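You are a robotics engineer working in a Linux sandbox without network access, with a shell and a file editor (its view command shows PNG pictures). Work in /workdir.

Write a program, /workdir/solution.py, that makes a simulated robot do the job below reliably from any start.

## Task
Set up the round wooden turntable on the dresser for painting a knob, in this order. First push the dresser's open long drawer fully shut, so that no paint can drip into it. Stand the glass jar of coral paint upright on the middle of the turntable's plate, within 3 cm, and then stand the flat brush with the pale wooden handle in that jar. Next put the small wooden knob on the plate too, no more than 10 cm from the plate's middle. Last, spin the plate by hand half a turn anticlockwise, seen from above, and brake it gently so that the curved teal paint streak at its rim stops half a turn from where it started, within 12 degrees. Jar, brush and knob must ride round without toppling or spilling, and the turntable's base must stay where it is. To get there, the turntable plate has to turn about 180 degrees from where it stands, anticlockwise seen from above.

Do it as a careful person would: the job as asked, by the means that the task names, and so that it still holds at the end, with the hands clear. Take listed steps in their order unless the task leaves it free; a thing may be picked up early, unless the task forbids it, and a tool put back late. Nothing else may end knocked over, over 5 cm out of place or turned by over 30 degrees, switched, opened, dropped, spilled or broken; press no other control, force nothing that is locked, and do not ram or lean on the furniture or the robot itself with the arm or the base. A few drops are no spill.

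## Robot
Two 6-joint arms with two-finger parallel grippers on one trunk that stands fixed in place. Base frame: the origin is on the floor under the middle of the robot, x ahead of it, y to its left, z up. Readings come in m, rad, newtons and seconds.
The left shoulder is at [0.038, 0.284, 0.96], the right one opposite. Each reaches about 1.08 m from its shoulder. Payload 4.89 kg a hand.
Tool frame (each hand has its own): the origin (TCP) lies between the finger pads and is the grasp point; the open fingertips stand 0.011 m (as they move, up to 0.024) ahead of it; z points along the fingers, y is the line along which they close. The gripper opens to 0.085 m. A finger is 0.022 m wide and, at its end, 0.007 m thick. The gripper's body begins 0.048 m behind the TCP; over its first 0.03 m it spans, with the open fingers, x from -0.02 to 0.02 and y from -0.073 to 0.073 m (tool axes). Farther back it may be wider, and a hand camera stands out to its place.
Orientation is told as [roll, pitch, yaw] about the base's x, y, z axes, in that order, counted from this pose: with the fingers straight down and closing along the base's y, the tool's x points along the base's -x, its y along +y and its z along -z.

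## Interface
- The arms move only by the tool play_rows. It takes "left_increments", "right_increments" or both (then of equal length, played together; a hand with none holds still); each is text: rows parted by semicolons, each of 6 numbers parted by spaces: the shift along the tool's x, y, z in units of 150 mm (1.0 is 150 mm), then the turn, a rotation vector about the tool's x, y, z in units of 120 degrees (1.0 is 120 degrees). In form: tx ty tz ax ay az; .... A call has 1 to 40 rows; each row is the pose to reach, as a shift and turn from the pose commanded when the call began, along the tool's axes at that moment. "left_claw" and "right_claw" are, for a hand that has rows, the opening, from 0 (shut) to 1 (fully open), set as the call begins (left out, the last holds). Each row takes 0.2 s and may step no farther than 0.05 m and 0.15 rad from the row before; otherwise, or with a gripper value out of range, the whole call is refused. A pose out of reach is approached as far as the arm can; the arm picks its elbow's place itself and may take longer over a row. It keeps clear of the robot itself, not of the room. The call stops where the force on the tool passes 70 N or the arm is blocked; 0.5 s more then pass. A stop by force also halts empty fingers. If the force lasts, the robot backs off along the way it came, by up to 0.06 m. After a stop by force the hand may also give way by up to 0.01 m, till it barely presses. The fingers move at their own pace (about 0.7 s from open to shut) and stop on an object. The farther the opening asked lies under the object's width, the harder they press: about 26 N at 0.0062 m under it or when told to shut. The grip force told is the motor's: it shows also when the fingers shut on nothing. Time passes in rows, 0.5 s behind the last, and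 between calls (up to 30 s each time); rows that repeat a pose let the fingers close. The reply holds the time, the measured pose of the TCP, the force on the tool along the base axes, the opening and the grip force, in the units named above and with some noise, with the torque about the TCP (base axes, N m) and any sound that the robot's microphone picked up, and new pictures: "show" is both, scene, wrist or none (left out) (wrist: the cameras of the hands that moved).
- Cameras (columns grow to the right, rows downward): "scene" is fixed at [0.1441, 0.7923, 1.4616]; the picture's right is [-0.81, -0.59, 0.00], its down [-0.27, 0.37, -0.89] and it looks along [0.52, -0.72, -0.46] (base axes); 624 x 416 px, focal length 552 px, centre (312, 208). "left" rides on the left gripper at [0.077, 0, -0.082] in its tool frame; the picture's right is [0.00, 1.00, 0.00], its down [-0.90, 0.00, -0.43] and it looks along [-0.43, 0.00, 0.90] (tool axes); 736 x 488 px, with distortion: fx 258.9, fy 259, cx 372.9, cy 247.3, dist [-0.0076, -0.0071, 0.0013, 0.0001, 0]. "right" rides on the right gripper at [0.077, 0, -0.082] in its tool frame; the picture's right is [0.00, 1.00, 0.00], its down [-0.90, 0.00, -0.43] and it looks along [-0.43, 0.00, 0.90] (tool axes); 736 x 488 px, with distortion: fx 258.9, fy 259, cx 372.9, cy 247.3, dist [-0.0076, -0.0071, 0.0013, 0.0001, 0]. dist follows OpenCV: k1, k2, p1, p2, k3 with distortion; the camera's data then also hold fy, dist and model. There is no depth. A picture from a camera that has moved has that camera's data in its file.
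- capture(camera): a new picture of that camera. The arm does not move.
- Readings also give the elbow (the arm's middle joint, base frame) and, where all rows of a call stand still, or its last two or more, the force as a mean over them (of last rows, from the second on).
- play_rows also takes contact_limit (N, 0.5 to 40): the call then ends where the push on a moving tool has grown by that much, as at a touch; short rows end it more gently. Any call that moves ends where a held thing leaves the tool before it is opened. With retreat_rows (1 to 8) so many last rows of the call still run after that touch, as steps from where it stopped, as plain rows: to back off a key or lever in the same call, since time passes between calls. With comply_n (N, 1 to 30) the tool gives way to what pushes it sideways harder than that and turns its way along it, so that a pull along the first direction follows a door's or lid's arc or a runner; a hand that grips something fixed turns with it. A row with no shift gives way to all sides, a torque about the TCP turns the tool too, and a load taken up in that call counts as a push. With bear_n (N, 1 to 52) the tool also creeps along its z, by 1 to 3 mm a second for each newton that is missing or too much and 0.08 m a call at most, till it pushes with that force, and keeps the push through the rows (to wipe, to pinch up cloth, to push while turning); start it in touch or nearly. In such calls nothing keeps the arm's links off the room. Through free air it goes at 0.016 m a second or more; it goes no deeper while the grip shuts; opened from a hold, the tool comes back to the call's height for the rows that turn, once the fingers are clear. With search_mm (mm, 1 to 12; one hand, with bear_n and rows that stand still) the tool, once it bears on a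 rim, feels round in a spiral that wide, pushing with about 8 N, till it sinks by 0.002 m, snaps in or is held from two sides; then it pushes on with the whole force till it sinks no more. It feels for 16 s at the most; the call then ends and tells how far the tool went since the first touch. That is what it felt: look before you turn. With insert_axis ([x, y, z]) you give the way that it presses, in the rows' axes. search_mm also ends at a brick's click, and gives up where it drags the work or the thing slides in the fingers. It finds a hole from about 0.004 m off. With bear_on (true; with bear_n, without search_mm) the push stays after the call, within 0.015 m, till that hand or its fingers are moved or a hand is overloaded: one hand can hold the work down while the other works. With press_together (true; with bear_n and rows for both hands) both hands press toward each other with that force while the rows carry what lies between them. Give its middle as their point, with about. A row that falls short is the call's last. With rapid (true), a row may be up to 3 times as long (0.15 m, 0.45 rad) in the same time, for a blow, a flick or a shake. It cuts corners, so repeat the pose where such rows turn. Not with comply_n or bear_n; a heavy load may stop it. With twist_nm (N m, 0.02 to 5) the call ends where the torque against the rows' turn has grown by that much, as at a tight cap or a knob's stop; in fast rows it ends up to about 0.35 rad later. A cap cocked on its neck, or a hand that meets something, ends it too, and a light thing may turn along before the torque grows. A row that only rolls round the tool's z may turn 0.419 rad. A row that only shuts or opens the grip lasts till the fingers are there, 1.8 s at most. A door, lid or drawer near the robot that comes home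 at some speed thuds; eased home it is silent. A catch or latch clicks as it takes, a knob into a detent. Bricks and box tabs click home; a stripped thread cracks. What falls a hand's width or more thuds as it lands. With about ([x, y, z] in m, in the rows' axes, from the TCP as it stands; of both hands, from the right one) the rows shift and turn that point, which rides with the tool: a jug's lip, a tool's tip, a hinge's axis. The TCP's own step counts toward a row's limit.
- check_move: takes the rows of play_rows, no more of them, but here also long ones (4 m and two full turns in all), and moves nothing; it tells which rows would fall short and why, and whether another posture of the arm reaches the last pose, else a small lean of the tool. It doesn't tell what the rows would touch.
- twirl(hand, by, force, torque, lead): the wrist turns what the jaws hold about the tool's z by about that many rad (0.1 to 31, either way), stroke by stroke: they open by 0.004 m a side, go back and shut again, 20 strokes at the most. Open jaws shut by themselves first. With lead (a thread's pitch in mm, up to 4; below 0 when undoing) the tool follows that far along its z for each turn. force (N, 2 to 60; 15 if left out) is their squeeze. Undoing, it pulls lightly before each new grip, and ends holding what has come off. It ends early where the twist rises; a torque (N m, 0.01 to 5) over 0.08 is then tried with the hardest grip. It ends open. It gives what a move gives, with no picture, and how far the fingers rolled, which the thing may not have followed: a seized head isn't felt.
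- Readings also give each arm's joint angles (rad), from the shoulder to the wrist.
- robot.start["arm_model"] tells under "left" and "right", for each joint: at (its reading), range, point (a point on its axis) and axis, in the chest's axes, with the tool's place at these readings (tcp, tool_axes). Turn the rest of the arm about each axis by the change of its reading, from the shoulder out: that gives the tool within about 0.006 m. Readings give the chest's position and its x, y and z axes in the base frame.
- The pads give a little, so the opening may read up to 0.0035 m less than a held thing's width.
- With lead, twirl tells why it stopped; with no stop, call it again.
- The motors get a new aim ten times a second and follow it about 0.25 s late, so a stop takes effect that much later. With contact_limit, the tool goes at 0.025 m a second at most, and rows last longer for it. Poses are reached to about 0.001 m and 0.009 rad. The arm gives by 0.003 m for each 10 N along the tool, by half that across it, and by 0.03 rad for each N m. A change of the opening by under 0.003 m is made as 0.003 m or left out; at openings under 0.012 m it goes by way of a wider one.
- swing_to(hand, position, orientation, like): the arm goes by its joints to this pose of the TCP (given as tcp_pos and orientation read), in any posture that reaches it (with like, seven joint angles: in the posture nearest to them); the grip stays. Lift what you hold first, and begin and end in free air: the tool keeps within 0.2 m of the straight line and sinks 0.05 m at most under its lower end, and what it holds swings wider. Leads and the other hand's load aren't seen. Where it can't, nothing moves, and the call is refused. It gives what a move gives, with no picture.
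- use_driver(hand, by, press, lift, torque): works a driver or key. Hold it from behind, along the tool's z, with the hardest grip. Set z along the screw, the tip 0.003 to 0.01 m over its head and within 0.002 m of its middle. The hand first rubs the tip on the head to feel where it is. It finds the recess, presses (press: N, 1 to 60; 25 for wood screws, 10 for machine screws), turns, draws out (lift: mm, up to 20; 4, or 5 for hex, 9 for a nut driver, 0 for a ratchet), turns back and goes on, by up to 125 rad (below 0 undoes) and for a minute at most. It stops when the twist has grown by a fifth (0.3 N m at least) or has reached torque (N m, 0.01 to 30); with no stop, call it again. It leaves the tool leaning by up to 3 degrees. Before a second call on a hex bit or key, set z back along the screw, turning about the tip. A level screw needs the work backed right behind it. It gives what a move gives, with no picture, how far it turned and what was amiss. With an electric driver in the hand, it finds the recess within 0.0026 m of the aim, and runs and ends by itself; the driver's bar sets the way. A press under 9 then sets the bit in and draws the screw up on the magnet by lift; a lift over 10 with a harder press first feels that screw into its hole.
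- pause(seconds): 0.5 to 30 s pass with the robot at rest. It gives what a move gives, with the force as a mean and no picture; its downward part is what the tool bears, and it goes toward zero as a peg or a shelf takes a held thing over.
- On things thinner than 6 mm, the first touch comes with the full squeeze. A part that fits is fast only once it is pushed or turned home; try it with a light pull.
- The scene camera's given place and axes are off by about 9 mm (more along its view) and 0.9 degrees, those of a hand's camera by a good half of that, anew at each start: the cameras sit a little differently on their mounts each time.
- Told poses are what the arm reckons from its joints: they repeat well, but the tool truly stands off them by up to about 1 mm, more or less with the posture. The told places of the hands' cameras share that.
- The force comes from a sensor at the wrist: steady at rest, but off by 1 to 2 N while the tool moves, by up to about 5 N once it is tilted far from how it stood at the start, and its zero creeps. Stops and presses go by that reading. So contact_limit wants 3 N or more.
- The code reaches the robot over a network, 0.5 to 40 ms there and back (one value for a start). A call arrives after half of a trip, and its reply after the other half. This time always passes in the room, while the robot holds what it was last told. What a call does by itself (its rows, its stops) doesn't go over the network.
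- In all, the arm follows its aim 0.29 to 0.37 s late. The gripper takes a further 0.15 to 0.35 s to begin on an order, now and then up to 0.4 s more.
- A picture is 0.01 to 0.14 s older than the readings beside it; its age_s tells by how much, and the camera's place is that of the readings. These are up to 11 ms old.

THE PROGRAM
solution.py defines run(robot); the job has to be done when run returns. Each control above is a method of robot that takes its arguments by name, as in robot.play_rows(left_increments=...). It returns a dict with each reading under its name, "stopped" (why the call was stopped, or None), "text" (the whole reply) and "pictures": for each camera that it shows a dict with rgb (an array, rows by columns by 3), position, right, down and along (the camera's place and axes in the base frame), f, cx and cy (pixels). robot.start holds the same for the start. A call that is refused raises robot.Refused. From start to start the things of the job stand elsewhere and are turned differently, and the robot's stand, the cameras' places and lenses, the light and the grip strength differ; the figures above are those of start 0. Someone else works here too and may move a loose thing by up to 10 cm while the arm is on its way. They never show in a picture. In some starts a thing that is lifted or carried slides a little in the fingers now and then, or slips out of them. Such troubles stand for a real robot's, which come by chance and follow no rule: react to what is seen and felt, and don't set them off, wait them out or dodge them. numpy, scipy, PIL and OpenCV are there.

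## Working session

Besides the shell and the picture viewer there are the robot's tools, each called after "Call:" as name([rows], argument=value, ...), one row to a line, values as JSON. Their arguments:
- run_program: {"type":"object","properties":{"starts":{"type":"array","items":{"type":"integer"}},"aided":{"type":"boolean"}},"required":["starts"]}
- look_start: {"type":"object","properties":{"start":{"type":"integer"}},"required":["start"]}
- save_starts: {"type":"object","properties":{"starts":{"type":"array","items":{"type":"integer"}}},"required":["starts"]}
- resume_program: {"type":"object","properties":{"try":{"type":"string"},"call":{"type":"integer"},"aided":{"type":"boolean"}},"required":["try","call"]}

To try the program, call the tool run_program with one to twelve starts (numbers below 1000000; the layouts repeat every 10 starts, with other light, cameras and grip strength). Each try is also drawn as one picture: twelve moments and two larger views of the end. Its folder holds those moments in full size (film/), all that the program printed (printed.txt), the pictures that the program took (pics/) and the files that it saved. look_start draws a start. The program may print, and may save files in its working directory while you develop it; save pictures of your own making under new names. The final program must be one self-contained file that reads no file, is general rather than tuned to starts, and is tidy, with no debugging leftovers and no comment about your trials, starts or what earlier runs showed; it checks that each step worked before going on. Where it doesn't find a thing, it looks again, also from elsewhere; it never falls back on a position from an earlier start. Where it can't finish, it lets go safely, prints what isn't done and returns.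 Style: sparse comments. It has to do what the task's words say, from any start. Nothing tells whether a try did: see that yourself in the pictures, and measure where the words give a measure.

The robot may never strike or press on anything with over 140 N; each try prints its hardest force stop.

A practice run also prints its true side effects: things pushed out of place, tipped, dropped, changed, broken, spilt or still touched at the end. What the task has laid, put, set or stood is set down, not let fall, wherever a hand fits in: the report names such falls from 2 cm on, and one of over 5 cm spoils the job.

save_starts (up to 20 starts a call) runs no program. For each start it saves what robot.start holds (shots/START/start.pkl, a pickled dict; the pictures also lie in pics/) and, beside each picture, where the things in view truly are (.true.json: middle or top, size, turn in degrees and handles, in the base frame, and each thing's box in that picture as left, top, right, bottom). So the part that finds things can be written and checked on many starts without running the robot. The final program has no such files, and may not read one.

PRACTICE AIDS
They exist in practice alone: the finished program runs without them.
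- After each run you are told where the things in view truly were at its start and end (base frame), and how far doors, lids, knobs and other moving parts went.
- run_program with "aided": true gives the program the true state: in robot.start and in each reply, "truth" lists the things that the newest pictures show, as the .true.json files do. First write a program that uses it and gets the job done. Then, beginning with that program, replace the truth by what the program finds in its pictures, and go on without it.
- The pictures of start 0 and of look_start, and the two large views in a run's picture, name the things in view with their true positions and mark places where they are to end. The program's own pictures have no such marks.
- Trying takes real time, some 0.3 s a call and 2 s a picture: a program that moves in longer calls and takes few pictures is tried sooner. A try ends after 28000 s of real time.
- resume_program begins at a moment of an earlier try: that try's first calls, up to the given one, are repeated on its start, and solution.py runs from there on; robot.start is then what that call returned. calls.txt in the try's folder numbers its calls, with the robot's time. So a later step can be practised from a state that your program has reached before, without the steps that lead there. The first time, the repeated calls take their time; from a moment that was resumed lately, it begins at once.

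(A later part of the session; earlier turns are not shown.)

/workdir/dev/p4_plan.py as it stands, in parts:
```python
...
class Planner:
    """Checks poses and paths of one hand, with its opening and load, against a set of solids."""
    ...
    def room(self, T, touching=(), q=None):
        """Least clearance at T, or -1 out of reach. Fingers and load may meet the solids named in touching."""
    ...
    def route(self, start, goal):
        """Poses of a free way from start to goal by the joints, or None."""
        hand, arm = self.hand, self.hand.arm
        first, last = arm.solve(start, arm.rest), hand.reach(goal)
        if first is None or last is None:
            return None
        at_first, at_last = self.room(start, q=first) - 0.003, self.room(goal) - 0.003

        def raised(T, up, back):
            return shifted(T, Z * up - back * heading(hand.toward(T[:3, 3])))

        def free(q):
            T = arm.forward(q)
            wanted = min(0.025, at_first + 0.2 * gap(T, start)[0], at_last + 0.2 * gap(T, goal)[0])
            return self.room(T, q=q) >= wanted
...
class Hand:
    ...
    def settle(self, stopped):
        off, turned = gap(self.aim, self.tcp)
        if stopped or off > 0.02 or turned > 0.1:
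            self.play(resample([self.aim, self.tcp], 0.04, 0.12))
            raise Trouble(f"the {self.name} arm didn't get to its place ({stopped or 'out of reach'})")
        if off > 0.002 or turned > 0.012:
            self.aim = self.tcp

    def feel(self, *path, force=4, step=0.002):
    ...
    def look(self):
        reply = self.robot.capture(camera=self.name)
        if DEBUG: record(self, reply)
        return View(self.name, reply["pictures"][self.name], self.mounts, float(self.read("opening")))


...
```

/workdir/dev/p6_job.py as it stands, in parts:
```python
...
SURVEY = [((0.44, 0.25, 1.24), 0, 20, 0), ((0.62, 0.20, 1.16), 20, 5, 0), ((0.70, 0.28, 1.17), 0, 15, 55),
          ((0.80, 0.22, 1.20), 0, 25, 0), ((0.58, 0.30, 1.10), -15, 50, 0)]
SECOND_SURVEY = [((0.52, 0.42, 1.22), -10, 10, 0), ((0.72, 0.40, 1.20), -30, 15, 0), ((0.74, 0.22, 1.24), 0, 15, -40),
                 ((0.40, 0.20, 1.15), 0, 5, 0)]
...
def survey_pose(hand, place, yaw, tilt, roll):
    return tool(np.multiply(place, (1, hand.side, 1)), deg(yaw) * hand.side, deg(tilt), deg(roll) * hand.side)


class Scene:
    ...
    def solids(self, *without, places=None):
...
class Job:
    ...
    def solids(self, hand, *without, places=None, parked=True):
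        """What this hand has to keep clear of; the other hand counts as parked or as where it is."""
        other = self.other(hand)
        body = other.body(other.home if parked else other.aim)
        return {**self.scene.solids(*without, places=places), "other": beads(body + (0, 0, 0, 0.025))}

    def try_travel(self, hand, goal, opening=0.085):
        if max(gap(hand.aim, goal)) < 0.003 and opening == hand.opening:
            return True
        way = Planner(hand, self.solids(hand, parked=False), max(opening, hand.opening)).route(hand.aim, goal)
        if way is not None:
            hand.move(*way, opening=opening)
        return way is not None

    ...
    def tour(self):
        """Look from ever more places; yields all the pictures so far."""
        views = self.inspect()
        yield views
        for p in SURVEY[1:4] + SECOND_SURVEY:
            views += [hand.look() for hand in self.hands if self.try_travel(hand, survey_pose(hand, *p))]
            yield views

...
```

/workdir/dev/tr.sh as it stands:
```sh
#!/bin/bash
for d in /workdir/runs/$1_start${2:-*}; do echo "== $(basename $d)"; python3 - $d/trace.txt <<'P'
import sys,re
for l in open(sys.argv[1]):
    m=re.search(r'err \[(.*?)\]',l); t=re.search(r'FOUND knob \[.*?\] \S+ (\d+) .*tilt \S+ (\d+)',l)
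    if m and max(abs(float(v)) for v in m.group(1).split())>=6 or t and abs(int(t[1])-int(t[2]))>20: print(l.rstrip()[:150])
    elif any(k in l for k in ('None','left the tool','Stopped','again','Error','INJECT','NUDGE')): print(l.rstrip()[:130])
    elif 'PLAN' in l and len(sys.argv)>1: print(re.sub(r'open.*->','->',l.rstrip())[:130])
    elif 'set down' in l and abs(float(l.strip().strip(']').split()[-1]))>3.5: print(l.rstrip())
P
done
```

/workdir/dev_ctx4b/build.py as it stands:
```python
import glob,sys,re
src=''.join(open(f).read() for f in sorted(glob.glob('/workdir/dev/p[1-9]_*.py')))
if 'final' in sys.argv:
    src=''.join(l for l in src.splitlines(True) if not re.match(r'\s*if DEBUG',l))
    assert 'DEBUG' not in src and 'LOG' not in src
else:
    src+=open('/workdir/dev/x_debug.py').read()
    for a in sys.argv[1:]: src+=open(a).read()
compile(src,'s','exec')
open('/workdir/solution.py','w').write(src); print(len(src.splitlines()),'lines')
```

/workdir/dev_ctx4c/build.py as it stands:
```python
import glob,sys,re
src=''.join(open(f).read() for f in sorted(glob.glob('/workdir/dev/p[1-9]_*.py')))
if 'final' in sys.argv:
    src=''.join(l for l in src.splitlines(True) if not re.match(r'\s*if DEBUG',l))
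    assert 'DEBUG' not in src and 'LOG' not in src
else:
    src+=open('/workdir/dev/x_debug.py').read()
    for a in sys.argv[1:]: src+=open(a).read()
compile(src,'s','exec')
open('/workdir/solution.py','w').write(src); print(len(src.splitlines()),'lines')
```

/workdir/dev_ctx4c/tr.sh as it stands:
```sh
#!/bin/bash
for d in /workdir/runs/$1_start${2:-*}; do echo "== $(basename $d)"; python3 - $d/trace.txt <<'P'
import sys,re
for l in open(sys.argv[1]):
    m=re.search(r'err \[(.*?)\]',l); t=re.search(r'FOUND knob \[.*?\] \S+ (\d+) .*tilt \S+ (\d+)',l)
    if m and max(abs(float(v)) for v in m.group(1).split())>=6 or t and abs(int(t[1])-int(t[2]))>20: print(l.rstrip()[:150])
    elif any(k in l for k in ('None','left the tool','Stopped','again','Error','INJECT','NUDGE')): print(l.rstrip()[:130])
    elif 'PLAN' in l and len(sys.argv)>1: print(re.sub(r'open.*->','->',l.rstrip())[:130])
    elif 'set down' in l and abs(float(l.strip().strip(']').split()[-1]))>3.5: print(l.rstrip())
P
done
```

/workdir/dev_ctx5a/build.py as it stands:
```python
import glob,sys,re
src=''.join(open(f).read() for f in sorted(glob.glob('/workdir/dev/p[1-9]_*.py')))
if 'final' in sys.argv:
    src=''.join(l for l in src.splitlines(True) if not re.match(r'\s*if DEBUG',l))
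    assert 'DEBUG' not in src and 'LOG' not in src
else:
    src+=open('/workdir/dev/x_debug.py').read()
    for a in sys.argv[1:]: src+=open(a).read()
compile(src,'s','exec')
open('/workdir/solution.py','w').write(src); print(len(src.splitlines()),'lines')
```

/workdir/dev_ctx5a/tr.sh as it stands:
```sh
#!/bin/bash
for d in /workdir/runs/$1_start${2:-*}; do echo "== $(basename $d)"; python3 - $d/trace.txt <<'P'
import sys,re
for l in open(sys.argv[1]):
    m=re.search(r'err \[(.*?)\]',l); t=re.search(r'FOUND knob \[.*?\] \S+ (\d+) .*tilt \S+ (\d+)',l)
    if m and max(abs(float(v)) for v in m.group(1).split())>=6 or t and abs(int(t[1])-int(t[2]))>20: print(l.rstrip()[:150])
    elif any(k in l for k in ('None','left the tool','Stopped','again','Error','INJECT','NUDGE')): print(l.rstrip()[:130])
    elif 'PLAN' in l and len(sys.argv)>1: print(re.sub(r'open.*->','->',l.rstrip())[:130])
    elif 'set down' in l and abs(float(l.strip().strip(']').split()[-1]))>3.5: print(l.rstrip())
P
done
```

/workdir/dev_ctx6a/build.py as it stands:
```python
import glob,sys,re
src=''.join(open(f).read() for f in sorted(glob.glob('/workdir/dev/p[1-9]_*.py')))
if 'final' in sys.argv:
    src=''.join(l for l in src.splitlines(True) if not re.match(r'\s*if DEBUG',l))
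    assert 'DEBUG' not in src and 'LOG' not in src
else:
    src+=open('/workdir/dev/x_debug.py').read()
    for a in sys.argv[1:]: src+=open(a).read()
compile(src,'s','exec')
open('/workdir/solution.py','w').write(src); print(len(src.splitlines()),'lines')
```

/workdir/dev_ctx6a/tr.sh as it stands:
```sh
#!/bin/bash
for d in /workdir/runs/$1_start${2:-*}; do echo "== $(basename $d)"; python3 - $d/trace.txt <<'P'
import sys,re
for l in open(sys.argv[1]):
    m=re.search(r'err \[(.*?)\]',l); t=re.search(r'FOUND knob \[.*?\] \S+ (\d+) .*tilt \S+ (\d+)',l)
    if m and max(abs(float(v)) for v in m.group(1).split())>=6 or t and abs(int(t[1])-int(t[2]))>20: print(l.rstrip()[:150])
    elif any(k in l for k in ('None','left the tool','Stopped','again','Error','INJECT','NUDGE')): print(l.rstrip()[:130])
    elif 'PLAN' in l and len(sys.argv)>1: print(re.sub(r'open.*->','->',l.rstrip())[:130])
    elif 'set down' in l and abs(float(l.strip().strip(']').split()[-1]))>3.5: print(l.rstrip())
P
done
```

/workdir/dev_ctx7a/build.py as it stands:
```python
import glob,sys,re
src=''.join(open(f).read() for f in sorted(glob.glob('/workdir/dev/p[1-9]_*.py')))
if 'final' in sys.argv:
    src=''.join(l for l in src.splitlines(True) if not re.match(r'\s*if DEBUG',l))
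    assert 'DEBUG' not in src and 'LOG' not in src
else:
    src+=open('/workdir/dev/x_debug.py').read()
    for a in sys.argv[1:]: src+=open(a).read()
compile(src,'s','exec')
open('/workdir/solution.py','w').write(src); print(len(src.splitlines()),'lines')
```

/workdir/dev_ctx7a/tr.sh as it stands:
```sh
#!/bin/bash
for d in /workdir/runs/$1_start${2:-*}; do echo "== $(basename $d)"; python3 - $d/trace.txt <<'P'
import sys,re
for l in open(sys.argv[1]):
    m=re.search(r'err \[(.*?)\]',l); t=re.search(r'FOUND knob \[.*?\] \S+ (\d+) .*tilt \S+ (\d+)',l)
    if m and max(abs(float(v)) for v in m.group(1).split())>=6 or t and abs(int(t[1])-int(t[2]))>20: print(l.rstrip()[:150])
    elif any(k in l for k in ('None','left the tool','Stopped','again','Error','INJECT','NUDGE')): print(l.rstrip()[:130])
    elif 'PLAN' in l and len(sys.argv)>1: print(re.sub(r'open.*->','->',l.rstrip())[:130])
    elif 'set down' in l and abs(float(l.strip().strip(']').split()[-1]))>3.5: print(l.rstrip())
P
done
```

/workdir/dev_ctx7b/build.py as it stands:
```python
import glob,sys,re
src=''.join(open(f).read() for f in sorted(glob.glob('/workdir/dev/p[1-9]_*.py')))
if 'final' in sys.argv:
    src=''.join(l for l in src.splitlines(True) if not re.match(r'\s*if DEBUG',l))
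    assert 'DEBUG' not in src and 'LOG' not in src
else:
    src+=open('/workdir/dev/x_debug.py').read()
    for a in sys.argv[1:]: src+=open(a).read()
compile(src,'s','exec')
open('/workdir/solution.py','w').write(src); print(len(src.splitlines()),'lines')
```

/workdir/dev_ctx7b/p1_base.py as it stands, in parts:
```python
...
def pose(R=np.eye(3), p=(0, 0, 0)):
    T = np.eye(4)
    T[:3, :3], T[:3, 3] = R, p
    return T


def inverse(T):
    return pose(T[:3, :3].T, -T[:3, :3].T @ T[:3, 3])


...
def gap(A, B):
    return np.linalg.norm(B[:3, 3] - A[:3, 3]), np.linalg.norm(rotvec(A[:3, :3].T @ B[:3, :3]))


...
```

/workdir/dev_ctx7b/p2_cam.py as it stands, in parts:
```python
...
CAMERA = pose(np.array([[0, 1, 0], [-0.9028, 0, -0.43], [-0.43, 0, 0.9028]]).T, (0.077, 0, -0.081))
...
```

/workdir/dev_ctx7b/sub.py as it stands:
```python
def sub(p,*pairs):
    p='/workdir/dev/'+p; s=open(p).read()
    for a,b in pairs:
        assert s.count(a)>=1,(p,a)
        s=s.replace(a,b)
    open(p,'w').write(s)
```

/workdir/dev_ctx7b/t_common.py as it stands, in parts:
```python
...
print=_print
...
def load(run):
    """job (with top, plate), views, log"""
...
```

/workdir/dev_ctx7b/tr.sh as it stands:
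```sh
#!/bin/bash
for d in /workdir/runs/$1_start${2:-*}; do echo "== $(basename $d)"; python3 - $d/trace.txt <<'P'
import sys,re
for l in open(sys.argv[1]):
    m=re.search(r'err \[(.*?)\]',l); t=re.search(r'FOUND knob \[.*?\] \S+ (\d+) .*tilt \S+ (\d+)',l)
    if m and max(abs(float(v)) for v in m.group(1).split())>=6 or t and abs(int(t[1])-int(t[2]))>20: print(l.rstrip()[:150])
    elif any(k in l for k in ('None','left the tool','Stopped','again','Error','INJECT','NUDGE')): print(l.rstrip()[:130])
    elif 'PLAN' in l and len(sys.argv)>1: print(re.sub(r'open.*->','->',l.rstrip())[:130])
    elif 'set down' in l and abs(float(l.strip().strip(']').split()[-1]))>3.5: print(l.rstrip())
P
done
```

```bash
cd /workdir; for s in 404 405 409; do echo == $s; grep -a -B4 -A6 "FOUND brush None" runs/032_start$s/trace.txt | cut -c1-150; done; grep -a -B8 -A3 "set down jar" runs/032_start408/trace.txt | cut -c1-130; grep -n "def find_brush_in_hand" -A22 dev/p3_see.py
```

```text
== 404
  plate [-0.5   0.25  0.  ]
   fit jar [0.9755] [0.9989]
  FOUND jar [0.709 0.049 0.984] 155 0
   brush in jar 126.0 38.0 [0.6987 0.1056 1.0439] [-1.] [0.3095]
  FOUND brush None None
    pic 37 left ['tour', 'inspect', 'watch']
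     . r 234.6 [ 0.6116 -0.0699  1.1849] [-1.5  0.3 -0.5] 0.0851  
    pic 38 right ['tour', 'inspect', 'watch']
   brush in jar 144.0 38.0 [0.6802 0.0705 1.0356] [0.7452] [0.7849]
  FOUND brush [0.68  0.07  1.036] -36 52
Done: see that jar, brush and knob still stand
== 405
  plate [-1.    0.25  0.  ]
   fit jar [0.9329] [1.0003]
  FOUND jar [ 0.76  -0.002  0.983] 154 0
   brush in jar 156.0 38.0 [0.7296 0.0284 1.0347] [-0.0063] [0.9843]
  FOUND brush None None
    pic 39 left ['tour', 'inspect', 'watch']
     . r 267.5 [ 0.6513 -0.1111  1.1835] [ 0.6 -0.2 -0.2] 0.0853  
    pic 40 right ['tour', 'inspect', 'watch']
   brush in jar 156.0 38.0 [0.7246 0.014  1.0356] [0.5088] [0.7933]
  FOUND brush [0.725 0.014 1.036] -24 53
Done: see that jar, brush and knob still stand
== 409
     . r 111.2 [ 0.63   -0.1334  1.3351] [-1.5 -0.1 -2.2] 0.085  
    pic 18 right ['put', 'brush_has_swung', 'watch']
     . r 113.7 [ 0.4394 -0.3794  1.3003] [-1.5 -0.2 -1.8] 0.085  
   in hand (0, np.float64(0.13962634015954636)) [ 0.628   0.831  -0.4986  0.031 ] [0.4818 0.9132 1.     0.6458]
  FOUND brush None None
     . l 114.7 [ 0.7604 -0.0385  1.2078] [-0.6 -0.5 -1.5] 0.0265  
     . l 119.8 [ 0.7466 -0.0272  1.1051] [-0.7 -0.3 -0.9] 0.0265  
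     . l 121.3 [ 0.7466 -0.0275  1.1019] [-0.2 -0.7 -0.2] 0.0265 stopped in row 5 (left hand): the force on the tool changed by as much as w 
  set down brush [ 0.     -0.      8.8395]
     . l 122.6 [ 0.7466 -0.0275  1.1018] [-0.5 -0.3 -0.5] 0.0468  
     . l 125.1 [0.6887 0.0177 1.1913] [-0.7 -0.4 -0.9] 0.0468  
     . l 56.0 [0.6971 0.436  0.983 ] [-0.4 -0.9  0.9] 0.0301  
     . l 57.5 [0.6969 0.4361 0.9831] [-1.  -0.7  1.2] 0.0056  
     . l 61.8 [0.6862 0.2432 0.9946] [-0.5 -0.9 -2.7] 0.0056  
     . l 63.3 [0.6865 0.2437 1.0384] [-0.4 -1.1 -2.9] 0.0056  
     . l 67.6 [0.675  0.0353 1.0388] [-0.3 -0.9 -2.7] 0.0052  
     . l 68.5 [0.6751 0.0353 1.0389] [-0.1 -0.9 -2.7] 0.0052  
     . l 69.6 [0.6756 0.0354 1.0306] [-0.4 -1.  -2.4] 0.0052  
     . l 71.5 [0.675  0.0349 1.0244] [-0.2 -1.4 -1. ] 0.0052 stopped in row 7 (left hand): the force on the tool changed by as muc
  set down jar [0.    0.    5.679]
     . l 72.8 [0.675  0.035  1.0247] [ 0.  -1.2  0.7] 0.0301  
     . l 75.5 [0.6382 0.0405 1.1404] [-0.3 -1.2  0.1] 0.0301  
     . l 77.0 [0.5591 0.1196 1.1833] [-0.5 -2.   1. ] 0.0851  
413:def find_brush_in_hand(tcp, held, views, covers):
414-    """Pose of the brush, which may have slid and swung between the pads since it was gripped, or None."""
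415-    pads, shape = pose(p=(0, 0, 0.014)), Silhouette(BRUSH, views, covers)
416-    place = lambda by, a: tcp @ pads @ pose(turn(Y, a)) @ inverse(held @ pads) @ pose(p=by * Z)
417-    tries = itertools.product((0, -0.008, 0.008), np.radians(np.arange(-60, 61, 4)))
418-    first = max(tries, key=lambda t: shape.enclosed(place(*t))[:, 0].sum())
419-    T, quality, share = shape.fit(lambda *by: place(*np.add(first, by)), (0.004, 0.04), 4)
420-    if DEBUG: print("   in hand", first, quality, share)
421-    return T if quality[-1] > 0.05 and share[-1] > 0.4 else None
422-
423-
424-def paint_marks(views, plate, covers=()):
425-    """The teal marks on the plate by radius and angle, and which of those cells are in sight."""
426-    radii, angles = np.arange(0.05, 0.146, 0.003), np.radians(np.arange(360))
427-    points = plate + radii[:, None, None] * np.array([heading(a) for a in angles])
428-    values, weights = layers(views, points, [classes(v)["teal"] for v in views], covers)
429-    weights *= 1 - layers(views, points, [classes(v)["dark"] for v in views])[0]
430-    return blur((values * weights).sum(0) / np.maximum(weights.sum(0), 0.5), 1.0), (weights.sum(0) > 0.5).astype(float)
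431-
432-
433-def turned_since(before, now):
434-    """Angle by which the marks have turned, or None where they don't match."""
435-    (a, seen_a), (b, seen_b) = before, now
```

```bash
cd /workdir/dev; python3 - <<'E'
from sub import sub
sub('p4_plan.py',
('''        if first is None or last is None:
            return None
        at_first''','''        if first is None or last is None or self.room(goal) < 0:
            return None
        at_first'''),
('''        if off > 0.002 or turned > 0.012:
            self.aim = self.tcp
''','''        self.sync()

    def sync(self):
        """At rest in free air, the arm is where it was told to be."""
        off, turned = gap(self.aim, self.tcp)
        if off > 0.002 or turned > 0.012:
            self.aim = self.tcp
'''))
sub('p6_job.py',
('''    def try_travel(self, hand, goal, opening=0.085):
''','''    def try_travel(self, hand, goal, opening=0.085):
        hand.sync()
'''),
('''        """Look from ever more places; yields all the pictures so far."""''','''        """Look from ever more places; yields all the pictures so far. The hand farthest across moves first."""'''),
('''            views += [hand.look() for hand in self.hands if self.try_travel(hand, survey_pose(hand, *p))]
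''','''            hands = sorted(self.hands, key=lambda hand: hand.side * hand.aim[1, 3])
            views += [hand.look() for hand in hands if self.try_travel(hand, survey_pose(hand, *p))]
'''))
E
grep -n "def settle" -A16 p4_plan.py
cat > t24.py <<'E'
# replay the tour of 032_start409 offline: which moves are allowed, and their true least clearance
from t_common import *
j,V,L=load('032_start409'); S=j.scene; S.drawer=None; S.places=dict(L[-1]['places']); S.places.pop('knob',None)
import re
def cam_to_tcp(v,l): 
    p=l['pic']; C=pose(np.array([p['right'],p['down'],p['along']]).T,p['position']); return C@inverse(CAMERA)
l,r=j.hands; l.aim=cam_to_tcp(V[-1],L[-1]); r.aim=cam_to_tcp(V[-2],L[-2])
for h in (l,r): h.aim[:3,:3]=Rotation.from_matrix(h.aim[:3,:3]).as_matrix()
print(l.aim[:3,3],r.aim[:3,3])
for order in ((l,r),(r,l)):
  keep=l.aim,r.aim
  for p in SURVEY[1:4]+SECOND_SURVEY:
    for h in order:
        P=Planner(h,j.solids(h,parked=False),0.085); g=survey_pose(h,*p); w=P.route(h.aim,g)
        print(h.name[0],'%.3f'%P.room(g),w and '%.3f'%min(P.room(T) for T in w),end=' | ')
        if w: h.aim=g
    print()
  l.aim,r.aim=keep; print()
E
OMP_NUM_THREADS=1 python3 t24.py
```

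```text
222:    def settle(self, stopped):
223-        off, turned = gap(self.aim, self.tcp)
224-        if stopped or off > 0.02 or turned > 0.1:
225-            self.play(resample([self.aim, self.tcp], 0.04, 0.12))
226-            raise Trouble(f"the {self.name} arm didn't get to its place ({stopped or 'out of reach'})")
227-        self.sync()
228-
229-    def sync(self):
230-        """At rest in free air, the arm is where it was told to be."""
231-        off, turned = gap(self.aim, self.tcp)
232-        if off > 0.002 or turned > 0.012:
233-            self.aim = self.tcp
234-
235-    def feel(self, *path, force=4, step=0.002):
236-        """Move along path until something is touched; returns whether it was."""
237-        return self.play(resample([self.aim, *path], step, 0.03), contact_limit=force) is not None
238-
[0.6297 0.4997 1.0297] [0.5817 0.2927 1.1249]
l -0.113 None | r 0.167 0.100 | 
l 0.232 0.116 | r 0.211 0.167 | 
l 0.220 0.218 | r 0.121 0.121 | 
l 0.306 0.236 | r 0.213 0.145 | 
l 0.282 0.282 | r 0.203 0.203 | 
l 0.255 0.255 | r 0.159 0.159 | 
l 0.272 0.236 | r 0.220 0.159 | 

r 0.167 0.100 | l 0.181 0.113 | 
r 0.211 0.167 | l 0.232 0.182 | 
r 0.121 0.121 | l 0.220 0.218 | 
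r 0.213 0.145 | l 0.306 0.236 | 
r 0.203 0.203 | l 0.282 0.282 | 
r 0.159 0.159 | l 0.237 0.237 | 
r 0.272 0.159 | l 0.220 0.220 | 
```

```bash
cd /workdir/dev; python3 build.py; rm -rf ../dev_ctx8a; cp -r ../dev ../dev_ctx8a
```

```text
1946 lines
```

Call:
run_program(starts=[409,408,406,412,413,414,418,419,422,429])

```text
start 409: the program ran to its end; ended at 282 s after 156 calls; force stops 0; side effects: none; picture: runs/033_start409/film.png
truly, at the start (base frame, m): middle dresser drawer middle [0.688, 0.0, 0.544], slid to 0.1 (shut 0.0, open 0.3); mixing jar middle [0.805, 0.236, 0.948], turned -132.0 degrees; turntable top [0.71, 0.0, 0.941], turned -90.0 degrees; flat brush middle [0.768, -0.227, 0.913], turned -9.0 degrees; wooden knob middle [0.643, 0.463, 0.92], turned 59.0 degrees; turntable plate middle [0.71, 0.0, 0.933], turned to -0.0 degrees (shut 0.0, open 360.0)
truly, at the end (base frame, m): middle dresser drawer middle [0.788, 0.0, 0.544], slid to -0.0 (shut 0.0, open 0.3); mixing jar middle [0.706, 0.003, 0.984], turned 29.0 degrees; turntable top [0.71, 0.0, 0.941], turned 89.0 degrees; flat brush middle [0.679, 0.028, 1.034], turned -42.0 degrees; wooden knob middle [0.71, -0.077, 0.956], turned 178.0 degrees; turntable plate middle [0.71, 0.0, 0.933], turned to 178.7 degrees (shut 0.0, open 360.0)
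truly, parts that move: middle dresser drawer slides from 0 (shut) to 300 (open) mm: 100 at the start, -0 to 100 on the way, -0 at the end; turntable plate turns from 0 (shut) to 360 (open) degrees: -0 at the start, -0.3 to 178.7 on the way, 178.7 at the end; left top drawer pull turns from 0 (shut) to 100 (open) degrees: 0 at the start, 0 to 0 on the way, 0 at the end; right top drawer pull turns from 0 (shut) to 100 (open) degrees: 0 at the start, 0 to 0 on the way, 0 at the end; left top dresser drawer slides from 0 (shut) to 300 (open) mm: 0 at the start, 0 to 0 on the way, 0 at the end; right top dresser drawer slides from 0 (shut) to 300 (open) mm: 0 at the start, 0 to 0 on the way, 0 at the end; right middle drawer pull turns from 0 (shut) to 100 (open) degrees: 0 at the start, 0 to 0 on the way, 0 at the end; left middle drawer pull turns from 0 (shut) to 100 (open) degrees: 0 at the start, 0 to 0 on the way, 0 at the end
Trying again: the knob slipped out of the fingers.

start 408: the program ran to its end; ended at 232 s after 128 calls; force stops 0; side effects: none; picture: runs/033_start408/film.png
truly, at the start (base frame, m): middle dresser drawer middle [0.638, 0.0, 0.544], slid to 0.1 (shut 0.0, open 0.3); mixing jar middle [0.705, 0.398, 0.948], turned 122.0 degrees; turntable top [0.66, 0.0, 0.941], turned -90.0 degrees; flat brush middle [0.721, -0.185, 0.913], turned 174.0 degrees; wooden knob middle [0.61, 0.43, 0.92], turned 19.0 degrees; turntable plate middle [0.66, 0.0, 0.933], turned to -0.0 degrees (shut 0.0, open 360.0)
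truly, at the end (base frame, m): middle dresser drawer middle [0.738, 0.0, 0.544], slid to -0.0 (shut 0.0, open 0.3); mixing jar middle [0.657, 0.001, 0.984], turned -91.0 degrees; turntable top [0.66, 0.0, 0.941], turned 90.0 degrees; flat brush middle [0.621, -0.006, 1.034], turned 11.0 degrees; wooden knob middle [0.658, -0.079, 0.956], turned 119.0 degrees; turntable plate middle [0.66, 0.0, 0.933], turned to 180.2 degrees (shut 0.0, open 360.0)
truly, parts that move: middle dresser drawer slides from 0 (shut) to 300 (open) mm: 100 at the start, -0 to 100 on the way, -0 at the end; turntable plate turns from 0 (shut) to 360 (open) degrees: -0 at the start, -0.3 to 180.2 on the way, 180.2 at the end; left top drawer pull turns from 0 (shut) to 100 (open) degrees: 0 at the start, 0 to 0 on the way, 0 at the end; right top drawer pull turns from 0 (shut) to 100 (open) degrees: 0 at the start, 0 to 0 on the way, 0 at the end; left top dresser drawer slides from 0 (shut) to 300 (open) mm: 0 at the start, 0 to 0 on the way, 0 at the end; right top dresser drawer slides from 0 (shut) to 300 (open) mm: 0 at the start, 0 to 0 on the way, 0 at the end; left middle drawer pull turns from 0 (shut) to 100 (open) degrees: 0 at the start, 0 to 0 on the way, 0 at the end; right middle drawer pull turns from 0 (shut) to 100 (open) degrees: 0 at the start, 0 to 0 on the way, 0 at the end

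start 406: the program ran to its end; ended at 265 s after 144 calls; force stops 0; side effects: none; picture: runs/033_start406/film.png
truly, at the start (base frame, m): middle dresser drawer middle [0.638, 0.0, 0.544], slid to 0.1 (shut 0.0, open 0.3); mixing jar middle [0.803, 0.405, 0.948], turned 0.0 degrees; turntable top [0.66, 0.0, 0.941], turned -90.0 degrees; flat brush middle [0.836, -0.059, 0.913], turned -99.0 degrees; wooden knob middle [0.783, 0.316, 0.92], turned 74.0 degrees; turntable plate middle [0.66, 0.0, 0.933], turned to -0.0 degrees (shut 0.0, open 360.0)
truly, at the end (base frame, m): middle dresser drawer middle [0.738, 0.0, 0.544], slid to -0.0 (shut 0.0, open 0.3); mixing jar middle [0.656, 0.004, 0.984], turned 148.0 degrees; turntable top [0.66, 0.0, 0.941], turned 89.0 degrees; flat brush middle [0.626, -0.017, 1.034], turned 36.0 degrees; wooden knob middle [0.658, -0.078, 0.956], turned -180.0 degrees; turntable plate middle [0.66, 0.0, 0.933], turned to 178.9 degrees (shut 0.0, open 360.0)
truly, parts that move: middle dresser drawer slides from 0 (shut) to 300 (open) mm: 100 at the start, -0 to 100 on the way, -0 at the end; turntable plate turns from 0 (shut) to 360 (open) degrees: -0 at the start, -0 to 178.9 on the way, 178.9 at the end; right top drawer pull turns from 0 (shut) to 100 (open) degrees: 0 at the start, 0 to 0 on the way, 0 at the end; left top drawer pull turns from 0 (shut) to 100 (open) degrees: 0 at the start, 0 to 0 on the way, 0 at the end; right top dresser drawer slides from 0 (shut) to 300 (open) mm: 0 at the start, 0 to 0 on the way, 0 at the end; left top dresser drawer slides from 0 (shut) to 300 (open) mm: 0 at the start, 0 to 0 on the way, 0 at the end; right middle drawer pull turns from 0 (shut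) to 100 (open) degrees: 0 at the start, 0 to 0 on the way, 0 at the end; left middle drawer pull turns from 0 (shut) to 100 (open) degrees: 0 at the start, 0 to 0 on the way, 0 at the end

start 412: the program ran to its end; ended at 239 s after 125 calls; force stops 0; side effects: none; picture: runs/033_start412/film.png
truly, at the start (base frame, m): middle dresser drawer middle [0.738, 0.0, 0.544], slid to 0.1 (shut 0.0, open 0.3); mixing jar middle [0.871, 0.457, 0.948], turned -95.0 degrees; turntable top [0.76, 0.0, 0.941], turned -90.0 degrees; flat brush middle [0.87, -0.179, 0.913], turned -16.0 degrees; wooden knob middle [0.684, 0.327, 0.92], turned -23.0 degrees; turntable plate middle [0.76, 0.0, 0.933], turned to -0.0 degrees (shut 0.0, open 360.0)
truly, at the end (base frame, m): middle dresser drawer middle [0.838, 0.0, 0.544], slid to -0.0 (shut 0.0, open 0.3); mixing jar middle [0.761, 0.0, 0.984], turned 48.0 degrees; turntable top [0.76, 0.0, 0.941], turned 90.0 degrees; flat brush middle [0.732, -0.022, 1.035], turned 34.0 degrees; wooden knob middle [0.784, -0.074, 0.956], turned 87.0 degrees; turntable plate middle [0.76, 0.0, 0.933], turned to 180.1 degrees (shut 0.0, open 360.0)
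truly, parts that move: middle dresser drawer slides from 0 (shut) to 300 (open) mm: 100 at the start, -0 to 100 on the way, -0 at the end; turntable plate turns from 0 (shut) to 360 (open) degrees: -0 at the start, -0 to 180.4 on the way, 180.1 at the end; left top drawer pull turns from 0 (shut) to 100 (open) degrees: 0 at the start, 0 to 0 on the way, 0 at the end; right top drawer pull turns from 0 (shut) to 100 (open) degrees: 0 at the start, 0 to 0 on the way, 0 at the end; left top dresser drawer slides from 0 (shut) to 300 (open) mm: 0 at the start, 0 to 0 on the way, 0 at the end; right top dresser drawer slides from 0 (shut) to 300 (open) mm: 0 at the start, 0 to 0 on the way, 0 at the end; left middle drawer pull turns from 0 (shut) to 100 (open) degrees: 0 at the start, 0 to 0.1 on the way, 0.1 at the end; right middle drawer pull turns from 0 (shut) to 100 (open) degrees: 0 at the start, 0 to 0.1 on the way, 0.1 at the end

start 413: the program ran to its end; ended at 236 s after 124 calls; force stops 0; side effects: none; picture: runs/033_start413/film.png
truly, at the start (base frame, m): middle dresser drawer middle [0.738, 0.0, 0.544], slid to 0.1 (shut 0.0, open 0.3); mixing jar middle [0.833, 0.479, 0.948], turned 74.0 degrees; turntable top [0.76, 0.0, 0.941], turned -90.0 degrees; flat brush middle [0.812, -0.23, 0.913], turned 0.0 degrees; wooden knob middle [0.755, 0.226, 0.92], turned 65.0 degrees; turntable plate middle [0.76, 0.0, 0.933], turned to -0.0 degrees (shut 0.0, open 360.0)
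truly, at the end (base frame, m): middle dresser drawer middle [0.838, 0.0, 0.544], slid to -0.0 (shut 0.0, open 0.3); mixing jar middle [0.759, 0.0, 0.984], turned -139.0 degrees; turntable top [0.76, 0.0, 0.941], turned 90.0 degrees; flat brush middle [0.729, -0.022, 1.034], turned 36.0 degrees; wooden knob middle [0.761, -0.079, 0.956], turned -176.0 degrees; turntable plate middle [0.76, 0.0, 0.933], turned to 179.6 degrees (shut 0.0, open 360.0)
truly, parts that move: middle dresser drawer slides from 0 (shut) to 300 (open) mm: 100 at the start, -0 to 100 on the way, -0 at the end; turntable plate turns from 0 (shut) to 360 (open) degrees: -0 at the start, -0.2 to 179.7 on the way, 179.6 at the end; right top drawer pull turns from 0 (shut) to 100 (open) degrees: 0 at the start, 0 to 0 on the way, 0 at the end; left top drawer pull turns from 0 (shut) to 100 (open) degrees: 0 at the start, 0 to 0 on the way, 0 at the end; right top dresser drawer slides from 0 (shut) to 300 (open) mm: 0 at the start, 0 to 0 on the way, 0 at the end; left top dresser drawer slides from 0 (shut) to 300 (open) mm: 0 at the start, 0 to 0 on the way, 0 at the end; left middle drawer pull turns from 0 (shut) to 100 (open) degrees: 0 at the start, 0 to 0.1 on the way, 0 at the end; right middle drawer pull turns from 0 (shut) to 100 (open) degrees: 0 at the start, 0 to 0.1 on the way, 0 at the end

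start 414: the program ran to its end; ended at 243 s after 131 calls; force stops 0; side effects: none; picture: runs/033_start414/film.png
truly, at the start (base frame, m): middle dresser drawer middle [0.688, 0.05, 0.544], slid to 0.1 (shut 0.0, open 0.3); mixing jar middle [0.674, 0.35, 0.948], turned 131.0 degrees; turntable top [0.71, 0.05, 0.941], turned -90.0 degrees; flat brush middle [0.713, -0.146, 0.913], turned 0.0 degrees; wooden knob middle [0.745, 0.509, 0.92], turned -63.0 degrees; turntable plate middle [0.71, 0.05, 0.933], turned to -0.0 degrees (shut 0.0, open 360.0)
truly, at the end (base frame, m): middle dresser drawer middle [0.788, 0.05, 0.544], slid to -0.0 (shut 0.0, open 0.3); mixing jar middle [0.712, 0.05, 0.984], turned -75.0 degrees; turntable top [0.71, 0.05, 0.941], turned 90.0 degrees; flat brush middle [0.682, 0.07, 1.035], turned -35.0 degrees; wooden knob middle [0.689, -0.025, 0.956], turned 6.0 degrees; turntable plate middle [0.71, 0.05, 0.933], turned to 180.4 degrees (shut 0.0, open 360.0)
truly, parts that move: middle dresser drawer slides from 0 (shut) to 300 (open) mm: 100 at the start, -0 to 100 on the way, -0 at the end; turntable plate turns from 0 (shut) to 360 (open) degrees: -0 at the start, -0.5 to 180.4 on the way, 180.4 at the end; right top drawer pull turns from 0 (shut) to 100 (open) degrees: 0 at the start, 0 to 0 on the way, 0 at the end; left top drawer pull turns from 0 (shut) to 100 (open) degrees: 0 at the start, 0 to 0 on the way, 0 at the end; right top dresser drawer slides from 0 (shut) to 300 (open) mm: 0 at the start, 0 to 0 on the way, 0 at the end; left top dresser drawer slides from 0 (shut) to 300 (open) mm: 0 at the start, 0 to 0 on the way, 0 at the end; right middle drawer pull turns from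 0 (shut) to 100 (open) degrees: 0 at the start, 0 to 0 on the way, 0 at the end; left middle drawer pull turns from 0 (shut) to 100 (open) degrees: 0 at the start, 0 to 0 on the way, 0 at the end

start 418: the program ran to its end; ended at 225 s after 121 calls; force stops 0; side effects: none; picture: runs/033_start418/film.png
truly, at the start (base frame, m): middle dresser drawer middle [0.638, 0.0, 0.544], slid to 0.1 (shut 0.0, open 0.3); mixing jar middle [0.705, 0.398, 0.948], turned 122.0 degrees; turntable top [0.66, 0.0, 0.941], turned -90.0 degrees; flat brush middle [0.721, -0.185, 0.913], turned 174.0 degrees; wooden knob middle [0.61, 0.43, 0.92], turned 19.0 degrees; turntable plate middle [0.66, 0.0, 0.933], turned to -0.0 degrees (shut 0.0, open 360.0)
truly, at the end (base frame, m): middle dresser drawer middle [0.738, 0.0, 0.544], slid to -0.0 (shut 0.0, open 0.3); mixing jar middle [0.658, 0.0, 0.984], turned -91.0 degrees; turntable top [0.66, 0.0, 0.941], turned 90.0 degrees; flat brush middle [0.621, -0.008, 1.034], turned 11.0 degrees; wooden knob middle [0.635, -0.075, 0.956], turned 88.0 degrees; turntable plate middle [0.66, 0.0, 0.933], turned to 179.6 degrees (shut 0.0, open 360.0)
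truly, parts that move: middle dresser drawer slides from 0 (shut) to 300 (open) mm: 100 at the start, -0 to 100 on the way, -0 at the end; turntable plate turns from 0 (shut) to 360 (open) degrees: -0 at the start, -0 to 179.7 on the way, 179.6 at the end; left top drawer pull turns from 0 (shut) to 100 (open) degrees: 0 at the start, 0 to 0 on the way, 0 at the end; right top drawer pull turns from 0 (shut) to 100 (open) degrees: 0 at the start, 0 to 0 on the way, 0 at the end; left top dresser drawer slides from 0 (shut) to 300 (open) mm: 0 at the start, 0 to 0 on the way, 0 at the end; right top dresser drawer slides from 0 (shut) to 300 (open) mm: 0 at the start, 0 to 0 on the way, 0 at the end; left middle drawer pull turns from 0 (shut) to 100 (open) degrees: 0 at the start, 0 to 0 on the way, 0 at the end; right middle drawer pull turns from 0 (shut) to 100 (open) degrees: 0 at the start, 0 to 0 on the way, 0 at the end

start 419: the program ran to its end; ended at 289 s after 158 calls; force stops 0; side effects: none; picture: runs/033_start419/film.png
truly, at the start (base frame, m): middle dresser drawer middle [0.688, 0.0, 0.544], slid to 0.1 (shut 0.0, open 0.3); mixing jar middle [0.805, 0.236, 0.948], turned -132.0 degrees; turntable top [0.71, 0.0, 0.941], turned -90.0 degrees; flat brush middle [0.768, -0.227, 0.913], turned -9.0 degrees; wooden knob middle [0.643, 0.463, 0.92], turned 59.0 degrees; turntable plate middle [0.71, 0.0, 0.933], turned to -0.0 degrees (shut 0.0, open 360.0)
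truly, at the end (base frame, m): middle dresser drawer middle [0.788, 0.0, 0.544], slid to -0.0 (shut 0.0, open 0.3); mixing jar middle [0.711, 0.001, 0.984], turned 25.0 degrees; turntable top [0.71, 0.0, 0.941], turned 90.0 degrees; flat brush middle [0.68, 0.02, 1.034], turned -33.0 degrees; wooden knob middle [0.686, -0.072, 0.956], turned 152.0 degrees; turntable plate middle [0.71, 0.0, 0.933], turned to 179.8 degrees (shut 0.0, open 360.0)
truly, parts that move: middle dresser drawer slides from 0 (shut) to 300 (open) mm: 100 at the start, -0 to 100 on the way, -0 at the end; turntable plate turns from 0 (shut) to 360 (open) degrees: -0 at the start, -0.3 to 179.9 on the way, 179.8 at the end; left top drawer pull turns from 0 (shut) to 100 (open) degrees: 0 at the start, 0 to 0 on the way, 0 at the end; right top drawer pull turns from 0 (shut) to 100 (open) degrees: 0 at the start, 0 to 0 on the way, 0 at the end; left top dresser drawer slides from 0 (shut) to 300 (open) mm: 0 at the start, 0 to 0 on the way, 0 at the end; right top dresser drawer slides from 0 (shut) to 300 (open) mm: 0 at the start, 0 to 0 on the way, 0 at the end; right middle drawer pull turns from 0 (shut) to 100 (open) degrees: 0 at the start, 0 to 0 on the way, 0 at the end; left middle drawer pull turns from 0 (shut) to 100 (open) degrees: 0 at the start, 0 to 0 on the way, 0 at the end
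Trying again: the knob slipped out of the fingers.

start 422: the program ran to its end; ended at 246 s after 127 calls; force stops 0; side effects: none; picture: runs/033_start422/film.png
truly, at the start (base frame, m): middle dresser drawer middle [0.738, 0.0, 0.544], slid to 0.1 (shut 0.0, open 0.3); mixing jar middle [0.871, 0.457, 0.948], turned -95.0 degrees; turntable top [0.76, 0.0, 0.941], turned -90.0 degrees; flat brush middle [0.87, -0.179, 0.913], turned -16.0 degrees; wooden knob middle [0.684, 0.327, 0.92], turned -23.0 degrees; turntable plate middle [0.76, 0.0, 0.933], turned to -0.0 degrees (shut 0.0, open 360.0)
truly, at the end (base frame, m): middle dresser drawer middle [0.838, 0.0, 0.544], slid to -0.0 (shut 0.0, open 0.3); mixing jar middle [0.76, -0.001, 0.984], turned 51.0 degrees; turntable top [0.76, 0.0, 0.941], turned 90.0 degrees; flat brush middle [0.73, -0.022, 1.035], turned 36.0 degrees; wooden knob middle [0.758, -0.079, 0.956], turned 88.0 degrees; turntable plate middle [0.76, 0.0, 0.933], turned to 180.3 degrees (shut 0.0, open 360.0)
truly, parts that move: middle dresser drawer slides from 0 (shut) to 300 (open) mm: 100 at the start, -0 to 100 on the way, -0 at the end; turntable plate turns from 0 (shut) to 360 (open) degrees: -0 at the start, -0.1 to 180.6 on the way, 180.3 at the end; right top drawer pull turns from 0 (shut) to 100 (open) degrees: 0 at the start, 0 to 0 on the way, 0 at the end; left top drawer pull turns from 0 (shut) to 100 (open) degrees: 0 at the start, 0 to 0 on the way, 0 at the end; right top dresser drawer slides from 0 (shut) to 300 (open) mm: 0 at the start, 0 to 0 on the way, 0 at the end; left top dresser drawer slides from 0 (shut) to 300 (open) mm: 0 at the start, 0 to 0 on the way, 0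 at the end; right middle drawer pull turns from 0 (shut) to 100 (open) degrees: 0 at the start, 0 to 0 on the way, 0 at the end; left middle drawer pull turns from 0 (shut) to 100 (open) degrees: 0 at the start, 0 to 0 on the way, 0 at the end

start 429: the program ran to its end; ended at 232 s after 125 calls; force stops 0; side effects: none; picture: runs/033_start429/film.png
truly, at the start (base frame, m): middle dresser drawer middle [0.688, 0.0, 0.544], slid to 0.1 (shut 0.0, open 0.3); mixing jar middle [0.805, 0.236, 0.948], turned -132.0 degrees; turntable top [0.71, 0.0, 0.941], turned -90.0 degrees; flat brush middle [0.768, -0.227, 0.913], turned -9.0 degrees; wooden knob middle [0.643, 0.463, 0.92], turned 59.0 degrees; turntable plate middle [0.71, 0.0, 0.933], turned to -0.0 degrees (shut 0.0, open 360.0)
truly, at the end (base frame, m): middle dresser drawer middle [0.788, 0.0, 0.544], slid to -0.0 (shut 0.0, open 0.3); mixing jar middle [0.709, -0.001, 0.984], turned 29.0 degrees; turntable top [0.71, 0.0, 0.941], turned 90.0 degrees; flat brush middle [0.68, 0.021, 1.034], turned -38.0 degrees; wooden knob middle [0.685, -0.076, 0.956], turned 128.0 degrees; turntable plate middle [0.71, 0.0, 0.933], turned to 180.4 degrees (shut 0.0, open 360.0)
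truly, parts that move: middle dresser drawer slides from 0 (shut) to 300 (open) mm: 100 at the start, -0 to 100 on the way, -0 at the end; turntable plate turns from 0 (shut) to 360 (open) degrees: -0 at the start, -0.2 to 180.4 on the way, 180.4 at the end; left top drawer pull turns from 0 (shut) to 100 (open) degrees: 0 at the start, 0 to 0 on the way, 0 at the end; right top drawer pull turns from 0 (shut) to 100 (open) degrees: 0 at the start, 0 to 0 on the way, 0 at the end; left top dresser drawer slides from 0 (shut) to 300 (open) mm: 0 at the start, 0 to 0 on the way, 0 at the end; right top dresser drawer slides from 0 (shut) to 300 (open) mm: 0 at the start, 0 to 0 on the way, 0 at the end; left middle drawer pull turns from 0 (shut) to 100 (open) degrees: 0 at the start, 0 to 0 on the way, 0 at the end; right middle drawer pull turns from 0 (shut) to 100 (open) degrees: 0 at the start, 0 to 0 on the way, 0 at the end
```

```bash
cd /workdir; for s in 409 419; do echo == $s; awk '/PLAN knob/{f=1} f' runs/033_start$s/trace.txt | grep -av "pic \|fit " | sed -n 7,34p | cut -c1-150; done; bash dev/tr.sh 033 | grep -av PLAN
```

```text
== 409
     . l 145.6 [0.6428 0.4638 0.9773] [ 0.7 -0.2  0.4] 0.0605  
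     . l 148.7 [0.643  0.463  0.9325] [0.2 0.4 0.5] 0.0605  
     . l 150.4 [0.643  0.463  0.9326] [0.3 0.5 0.4] 0.0324  
     . l 151.4 [0.6432 0.4628 0.9396] [ 0.7 -0.3 -0.7] 0.0335 stopped in row 3 (left hand): the held thing left the tool; the commanded p 
Trying again: the knob slipped out of the fingers.
     . l 152.5 [0.6433 0.4629 0.9365] [-0.3 -0.2  0.9] 0.0328 stopped in row 3 (left hand): the force on the tool changed by as much as w 
     . l 154.0 [0.6433 0.4629 0.9365] [-0.1  0.1  0.2] 0.055  
     . l 155.5 [0.6432 0.4628 0.9869] [ 0.3  0.3 -0.6] 0.055  
     . l 158.4 [0.6043 0.1152 1.1841] [-0.2  0.3 -0.3] 0.085  
     . r 160.9 [ 0.6034 -0.1171  1.1823] [-1.7 -0.2 -1.4] 0.085  
   spot knob [0.64   0.446  0.9055] 0.249
  FOUND knob [ 0.789 -0.017  0.956] -124 72
     . r 163.8 [ 0.7376 -0.1031  1.1082] [-1.9  0.1 -2.1] 0.085  
     . l 165.8 [0.7645 0.0797 1.1078] [-0.3  0.5  0. ] 0.085  
     . r 167.7 [ 0.8126 -0.1146  1.108 ] [-1.2  1.6 -2. ] 0.085  
  FOUND knob None None
     . l 171.7 [0.62   0.1998 1.16  ] [ 0.6 -0.9 -0.3] 0.085  
     . r 175.6 [ 0.6205 -0.2004  1.1598] [ 0.4 -0.1  0.5] 0.085  
   spot knob [0.643  0.461  0.9055] 0.825
  FOUND knob [0.641 0.463 0.921] 0 0
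     . l 178.4 [0.5853 0.4733 1.0301] [ 0.2  0.  -0.3] 0.085  
     . r 182.2 [0.5932 0.3144 1.1292] [-1.6  0.9 -2.1] 0.085  
     . l 184.9 [0.6375 0.5193 1.0305] [ 0.  -0.1 -0.7] 0.085  
  FOUND knob [0.642 0.463 0.921] 0 0
  PLAN knob left cost 3.25 grip 0.34 tilt 1 yaw -11 open 0.06 held [-0.     0.     0.026] -> tilt 1 yaw -68 [0.709 0.077 0.942] axis z 1.00 [2, 1, 2]
     . r 194.1 [ 0.4402 -0.3802  1.3001] [-1.3  0.  -1.7] 0.085  
     . l 196.8 [0.6161 0.463  1.0523] [0.3 0.1 0.1] 0.0605  
  FOUND knob [0.643 0.464 0.921] 0 0
== 419
     . l 152.8 [0.6426 0.4619 0.9752] [0.2 0.  0.4] 0.06  
     . l 155.8 [0.6425 0.4619 0.9305] [0.2 0.1 0.2] 0.06  
     . l 157.5 [0.6425 0.4619 0.9307] [0.3 0.2 0.4] 0.0324  
     . l 158.5 [0.6423 0.4616 0.9383] [-0.2  0.3 -0.3] 0.0336 stopped in row 3 (left hand): the held thing left the tool; the commanded p 
Trying again: the knob slipped out of the fingers.
     . l 159.5 [0.6423 0.4615 0.9381] [0.3 0.5 0.4] 0.0329 stopped in row 2 (left hand): the force on the tool changed by as much as w 
     . l 160.7 [0.6423 0.4615 0.9381] [0.1 0.8 0.3] 0.0547  
     . l 162.3 [0.6425 0.4617 0.9884] [ 0.6 -0.2  0.1] 0.0547  
     . l 165.1 [0.6049 0.115  1.1826] [ 0.7  0.7 -0.1] 0.0852  
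     . r 167.7 [ 0.6019 -0.1141  1.1829] [-0.1 -0.2  0.1] 0.0852  
   spot knob [0.6409 0.4501 0.9041] 0.563
  FOUND knob [ 0.78  -0.018  0.954] 30 72
     . r 170.2 [ 0.7296 -0.1044  1.1073] [-0.4  0.1 -0.3] 0.0852  
     . l 172.1 [0.7576 0.079  1.1068] [ 0.2  0.4 -0.1] 0.0852  
     . r 174.0 [ 0.804  -0.1154  1.1077] [-0.3  0.3 -1.2] 0.0852  
  FOUND knob None None
     . l 177.9 [0.6204 0.2005 1.16  ] [ 0.1 -0.1 -0.3] 0.0852  
     . r 182.0 [ 0.6193 -0.2008  1.1603] [ 0.  -0.1 -0.4] 0.0852  
   spot knob [0.6439 0.4591 0.9041] 0.811
  FOUND knob [0.643 0.462 0.919] 0 0
     . l 184.8 [0.587  0.473  1.0289] [ 0.8 -0.2  0. ] 0.0852  
     . r 188.6 [0.594  0.3123 1.1275] [-0.1 -0.1 -0.3] 0.0852  
     . l 191.4 [0.6388 0.5185 1.0293] [-0.4  0.7  0.5] 0.0852  
  FOUND knob [0.642 0.462 0.919] 0 0
  PLAN knob left cost 3.30 grip 0.34 tilt 1 yaw -11 open 0.06 held [-0.     0.     0.026] -> tilt 1 yaw -97 [0.733 0.073 0.94 ] axis z 1.00 [2, 1, 2]
     . r 200.9 [ 0.4393 -0.381   1.2987] [0.2 0.3 0.2] 0.0852  
     . l 203.6 [0.6159 0.4622 1.0502] [0.2 0.4 0. ] 0.0605  
  FOUND knob [0.642 0.462 0.919] 0 0
== 033_start406
  set down jar [0.     0.     6.0741]
== 033_start408
== 033_start409
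  set down jar [0.     0.     4.0988]
  FOUND brush None None
  set down brush [0.    0.    5.284]
     . l 151.4 [0.6432 0.4628 0.9396] [ 0.7 -0.3 -0.7] 0.0335 stopped in row 3 (left hand): the held thing left the tool; the comm
Trying again: the knob slipped out of the fingers.
  FOUND knob None None
== 033_start412
== 033_start413
== 033_start414
  FOUND brush None None
== 033_start418
== 033_start419
     . l 158.5 [0.6423 0.4616 0.9383] [-0.2  0.3 -0.3] 0.0336 stopped in row 3 (left hand): the held thing left the tool; the comm
Trying again: the knob slipped out of the fingers.
  FOUND knob None None
== 033_start422
  set down jar [0.     0.     9.6296]
== 033_start429
```

```bash
cd /workdir; grep -n " 14[5-9]\.\| 15[0-2]\." runs/033_start409/calls.txt; awk '/PLAN knob/{f=1} f' runs/033_start429/trace.txt | grep -av "pic \|fit " | sed -n 1,11p | cut -c1-150; cat > solution.py <<'E'
import numpy as np
def run(robot):
    def show(tag, r):
        c = robot.capture(camera="left")
        k = [t for t in c.get("truth") or [] if t["name"] == "wooden knob"]
        print(tag, r["left_tcp_pos"], r["left_opening"], r["left_gripper_force"], r["left_contact_force"], (r["stopped"] or "")[:150], [{a: b for a, b in t.items() if a not in ("box", "name", "size")} for t in k])
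    show("start", robot.pause(seconds=0.5))
    show("pinch", robot.play_rows(left_increments="0 0 0 0 0 0", left_claw=0.031 / 0.085))
    show("wait", robot.pause(seconds=1))
    for i in range(4):
        show("lift", robot.play_rows(left_increments="0 0 -0.013 0 0 0; 0 0 -0.026 0 0 0"))
E
```

```text
78:78 145.6 s play_rows
79:79 148.7 s play_rows
80:80 150.4 s play_rows
81:81 151.4 s play_rows
82:82 152.5 s play_rows
  PLAN knob left cost 3.14 grip 0.25 tilt 10 yaw 14 open 0.06 held [-0.001 -0.     0.028] -> tilt 10 yaw -97 [0.735 0.075 0.942] axis z 1.00 [2, 1, 2]
     . r 140.9 [ 0.4403 -0.3794  1.2997] [-0.3  0.2 -0.5] 0.0853  
     . l 143.7 [0.6053 0.4604 1.0525] [-0.2  0.5  0. ] 0.0605  
  FOUND knob [0.644 0.464 0.921] 0 0
     . l 145.6 [0.6436 0.4634 0.9785] [-1.1  0.1  0.7] 0.0605  
  FOUND knob [0.644 0.463 0.921] 0 0
     . l 146.9 [0.6439 0.4629 0.9787] [-1.   0.6  0.5] 0.0605  
     . l 149.9 [0.6435 0.4626 0.9335] [-0.6  0.3  0.2] 0.0605  
     . l 151.6 [0.6435 0.4626 0.9336] [-0.7  0.2  0.6] 0.0336  
     . l 158.6 [0.7042 0.2073 0.946 ] [0.  0.5 0.2] 0.0336  
     . l 160.0 [0.7041 0.2077 0.9899] [ 0.3  0.1 -0.2] 0.0336  
```

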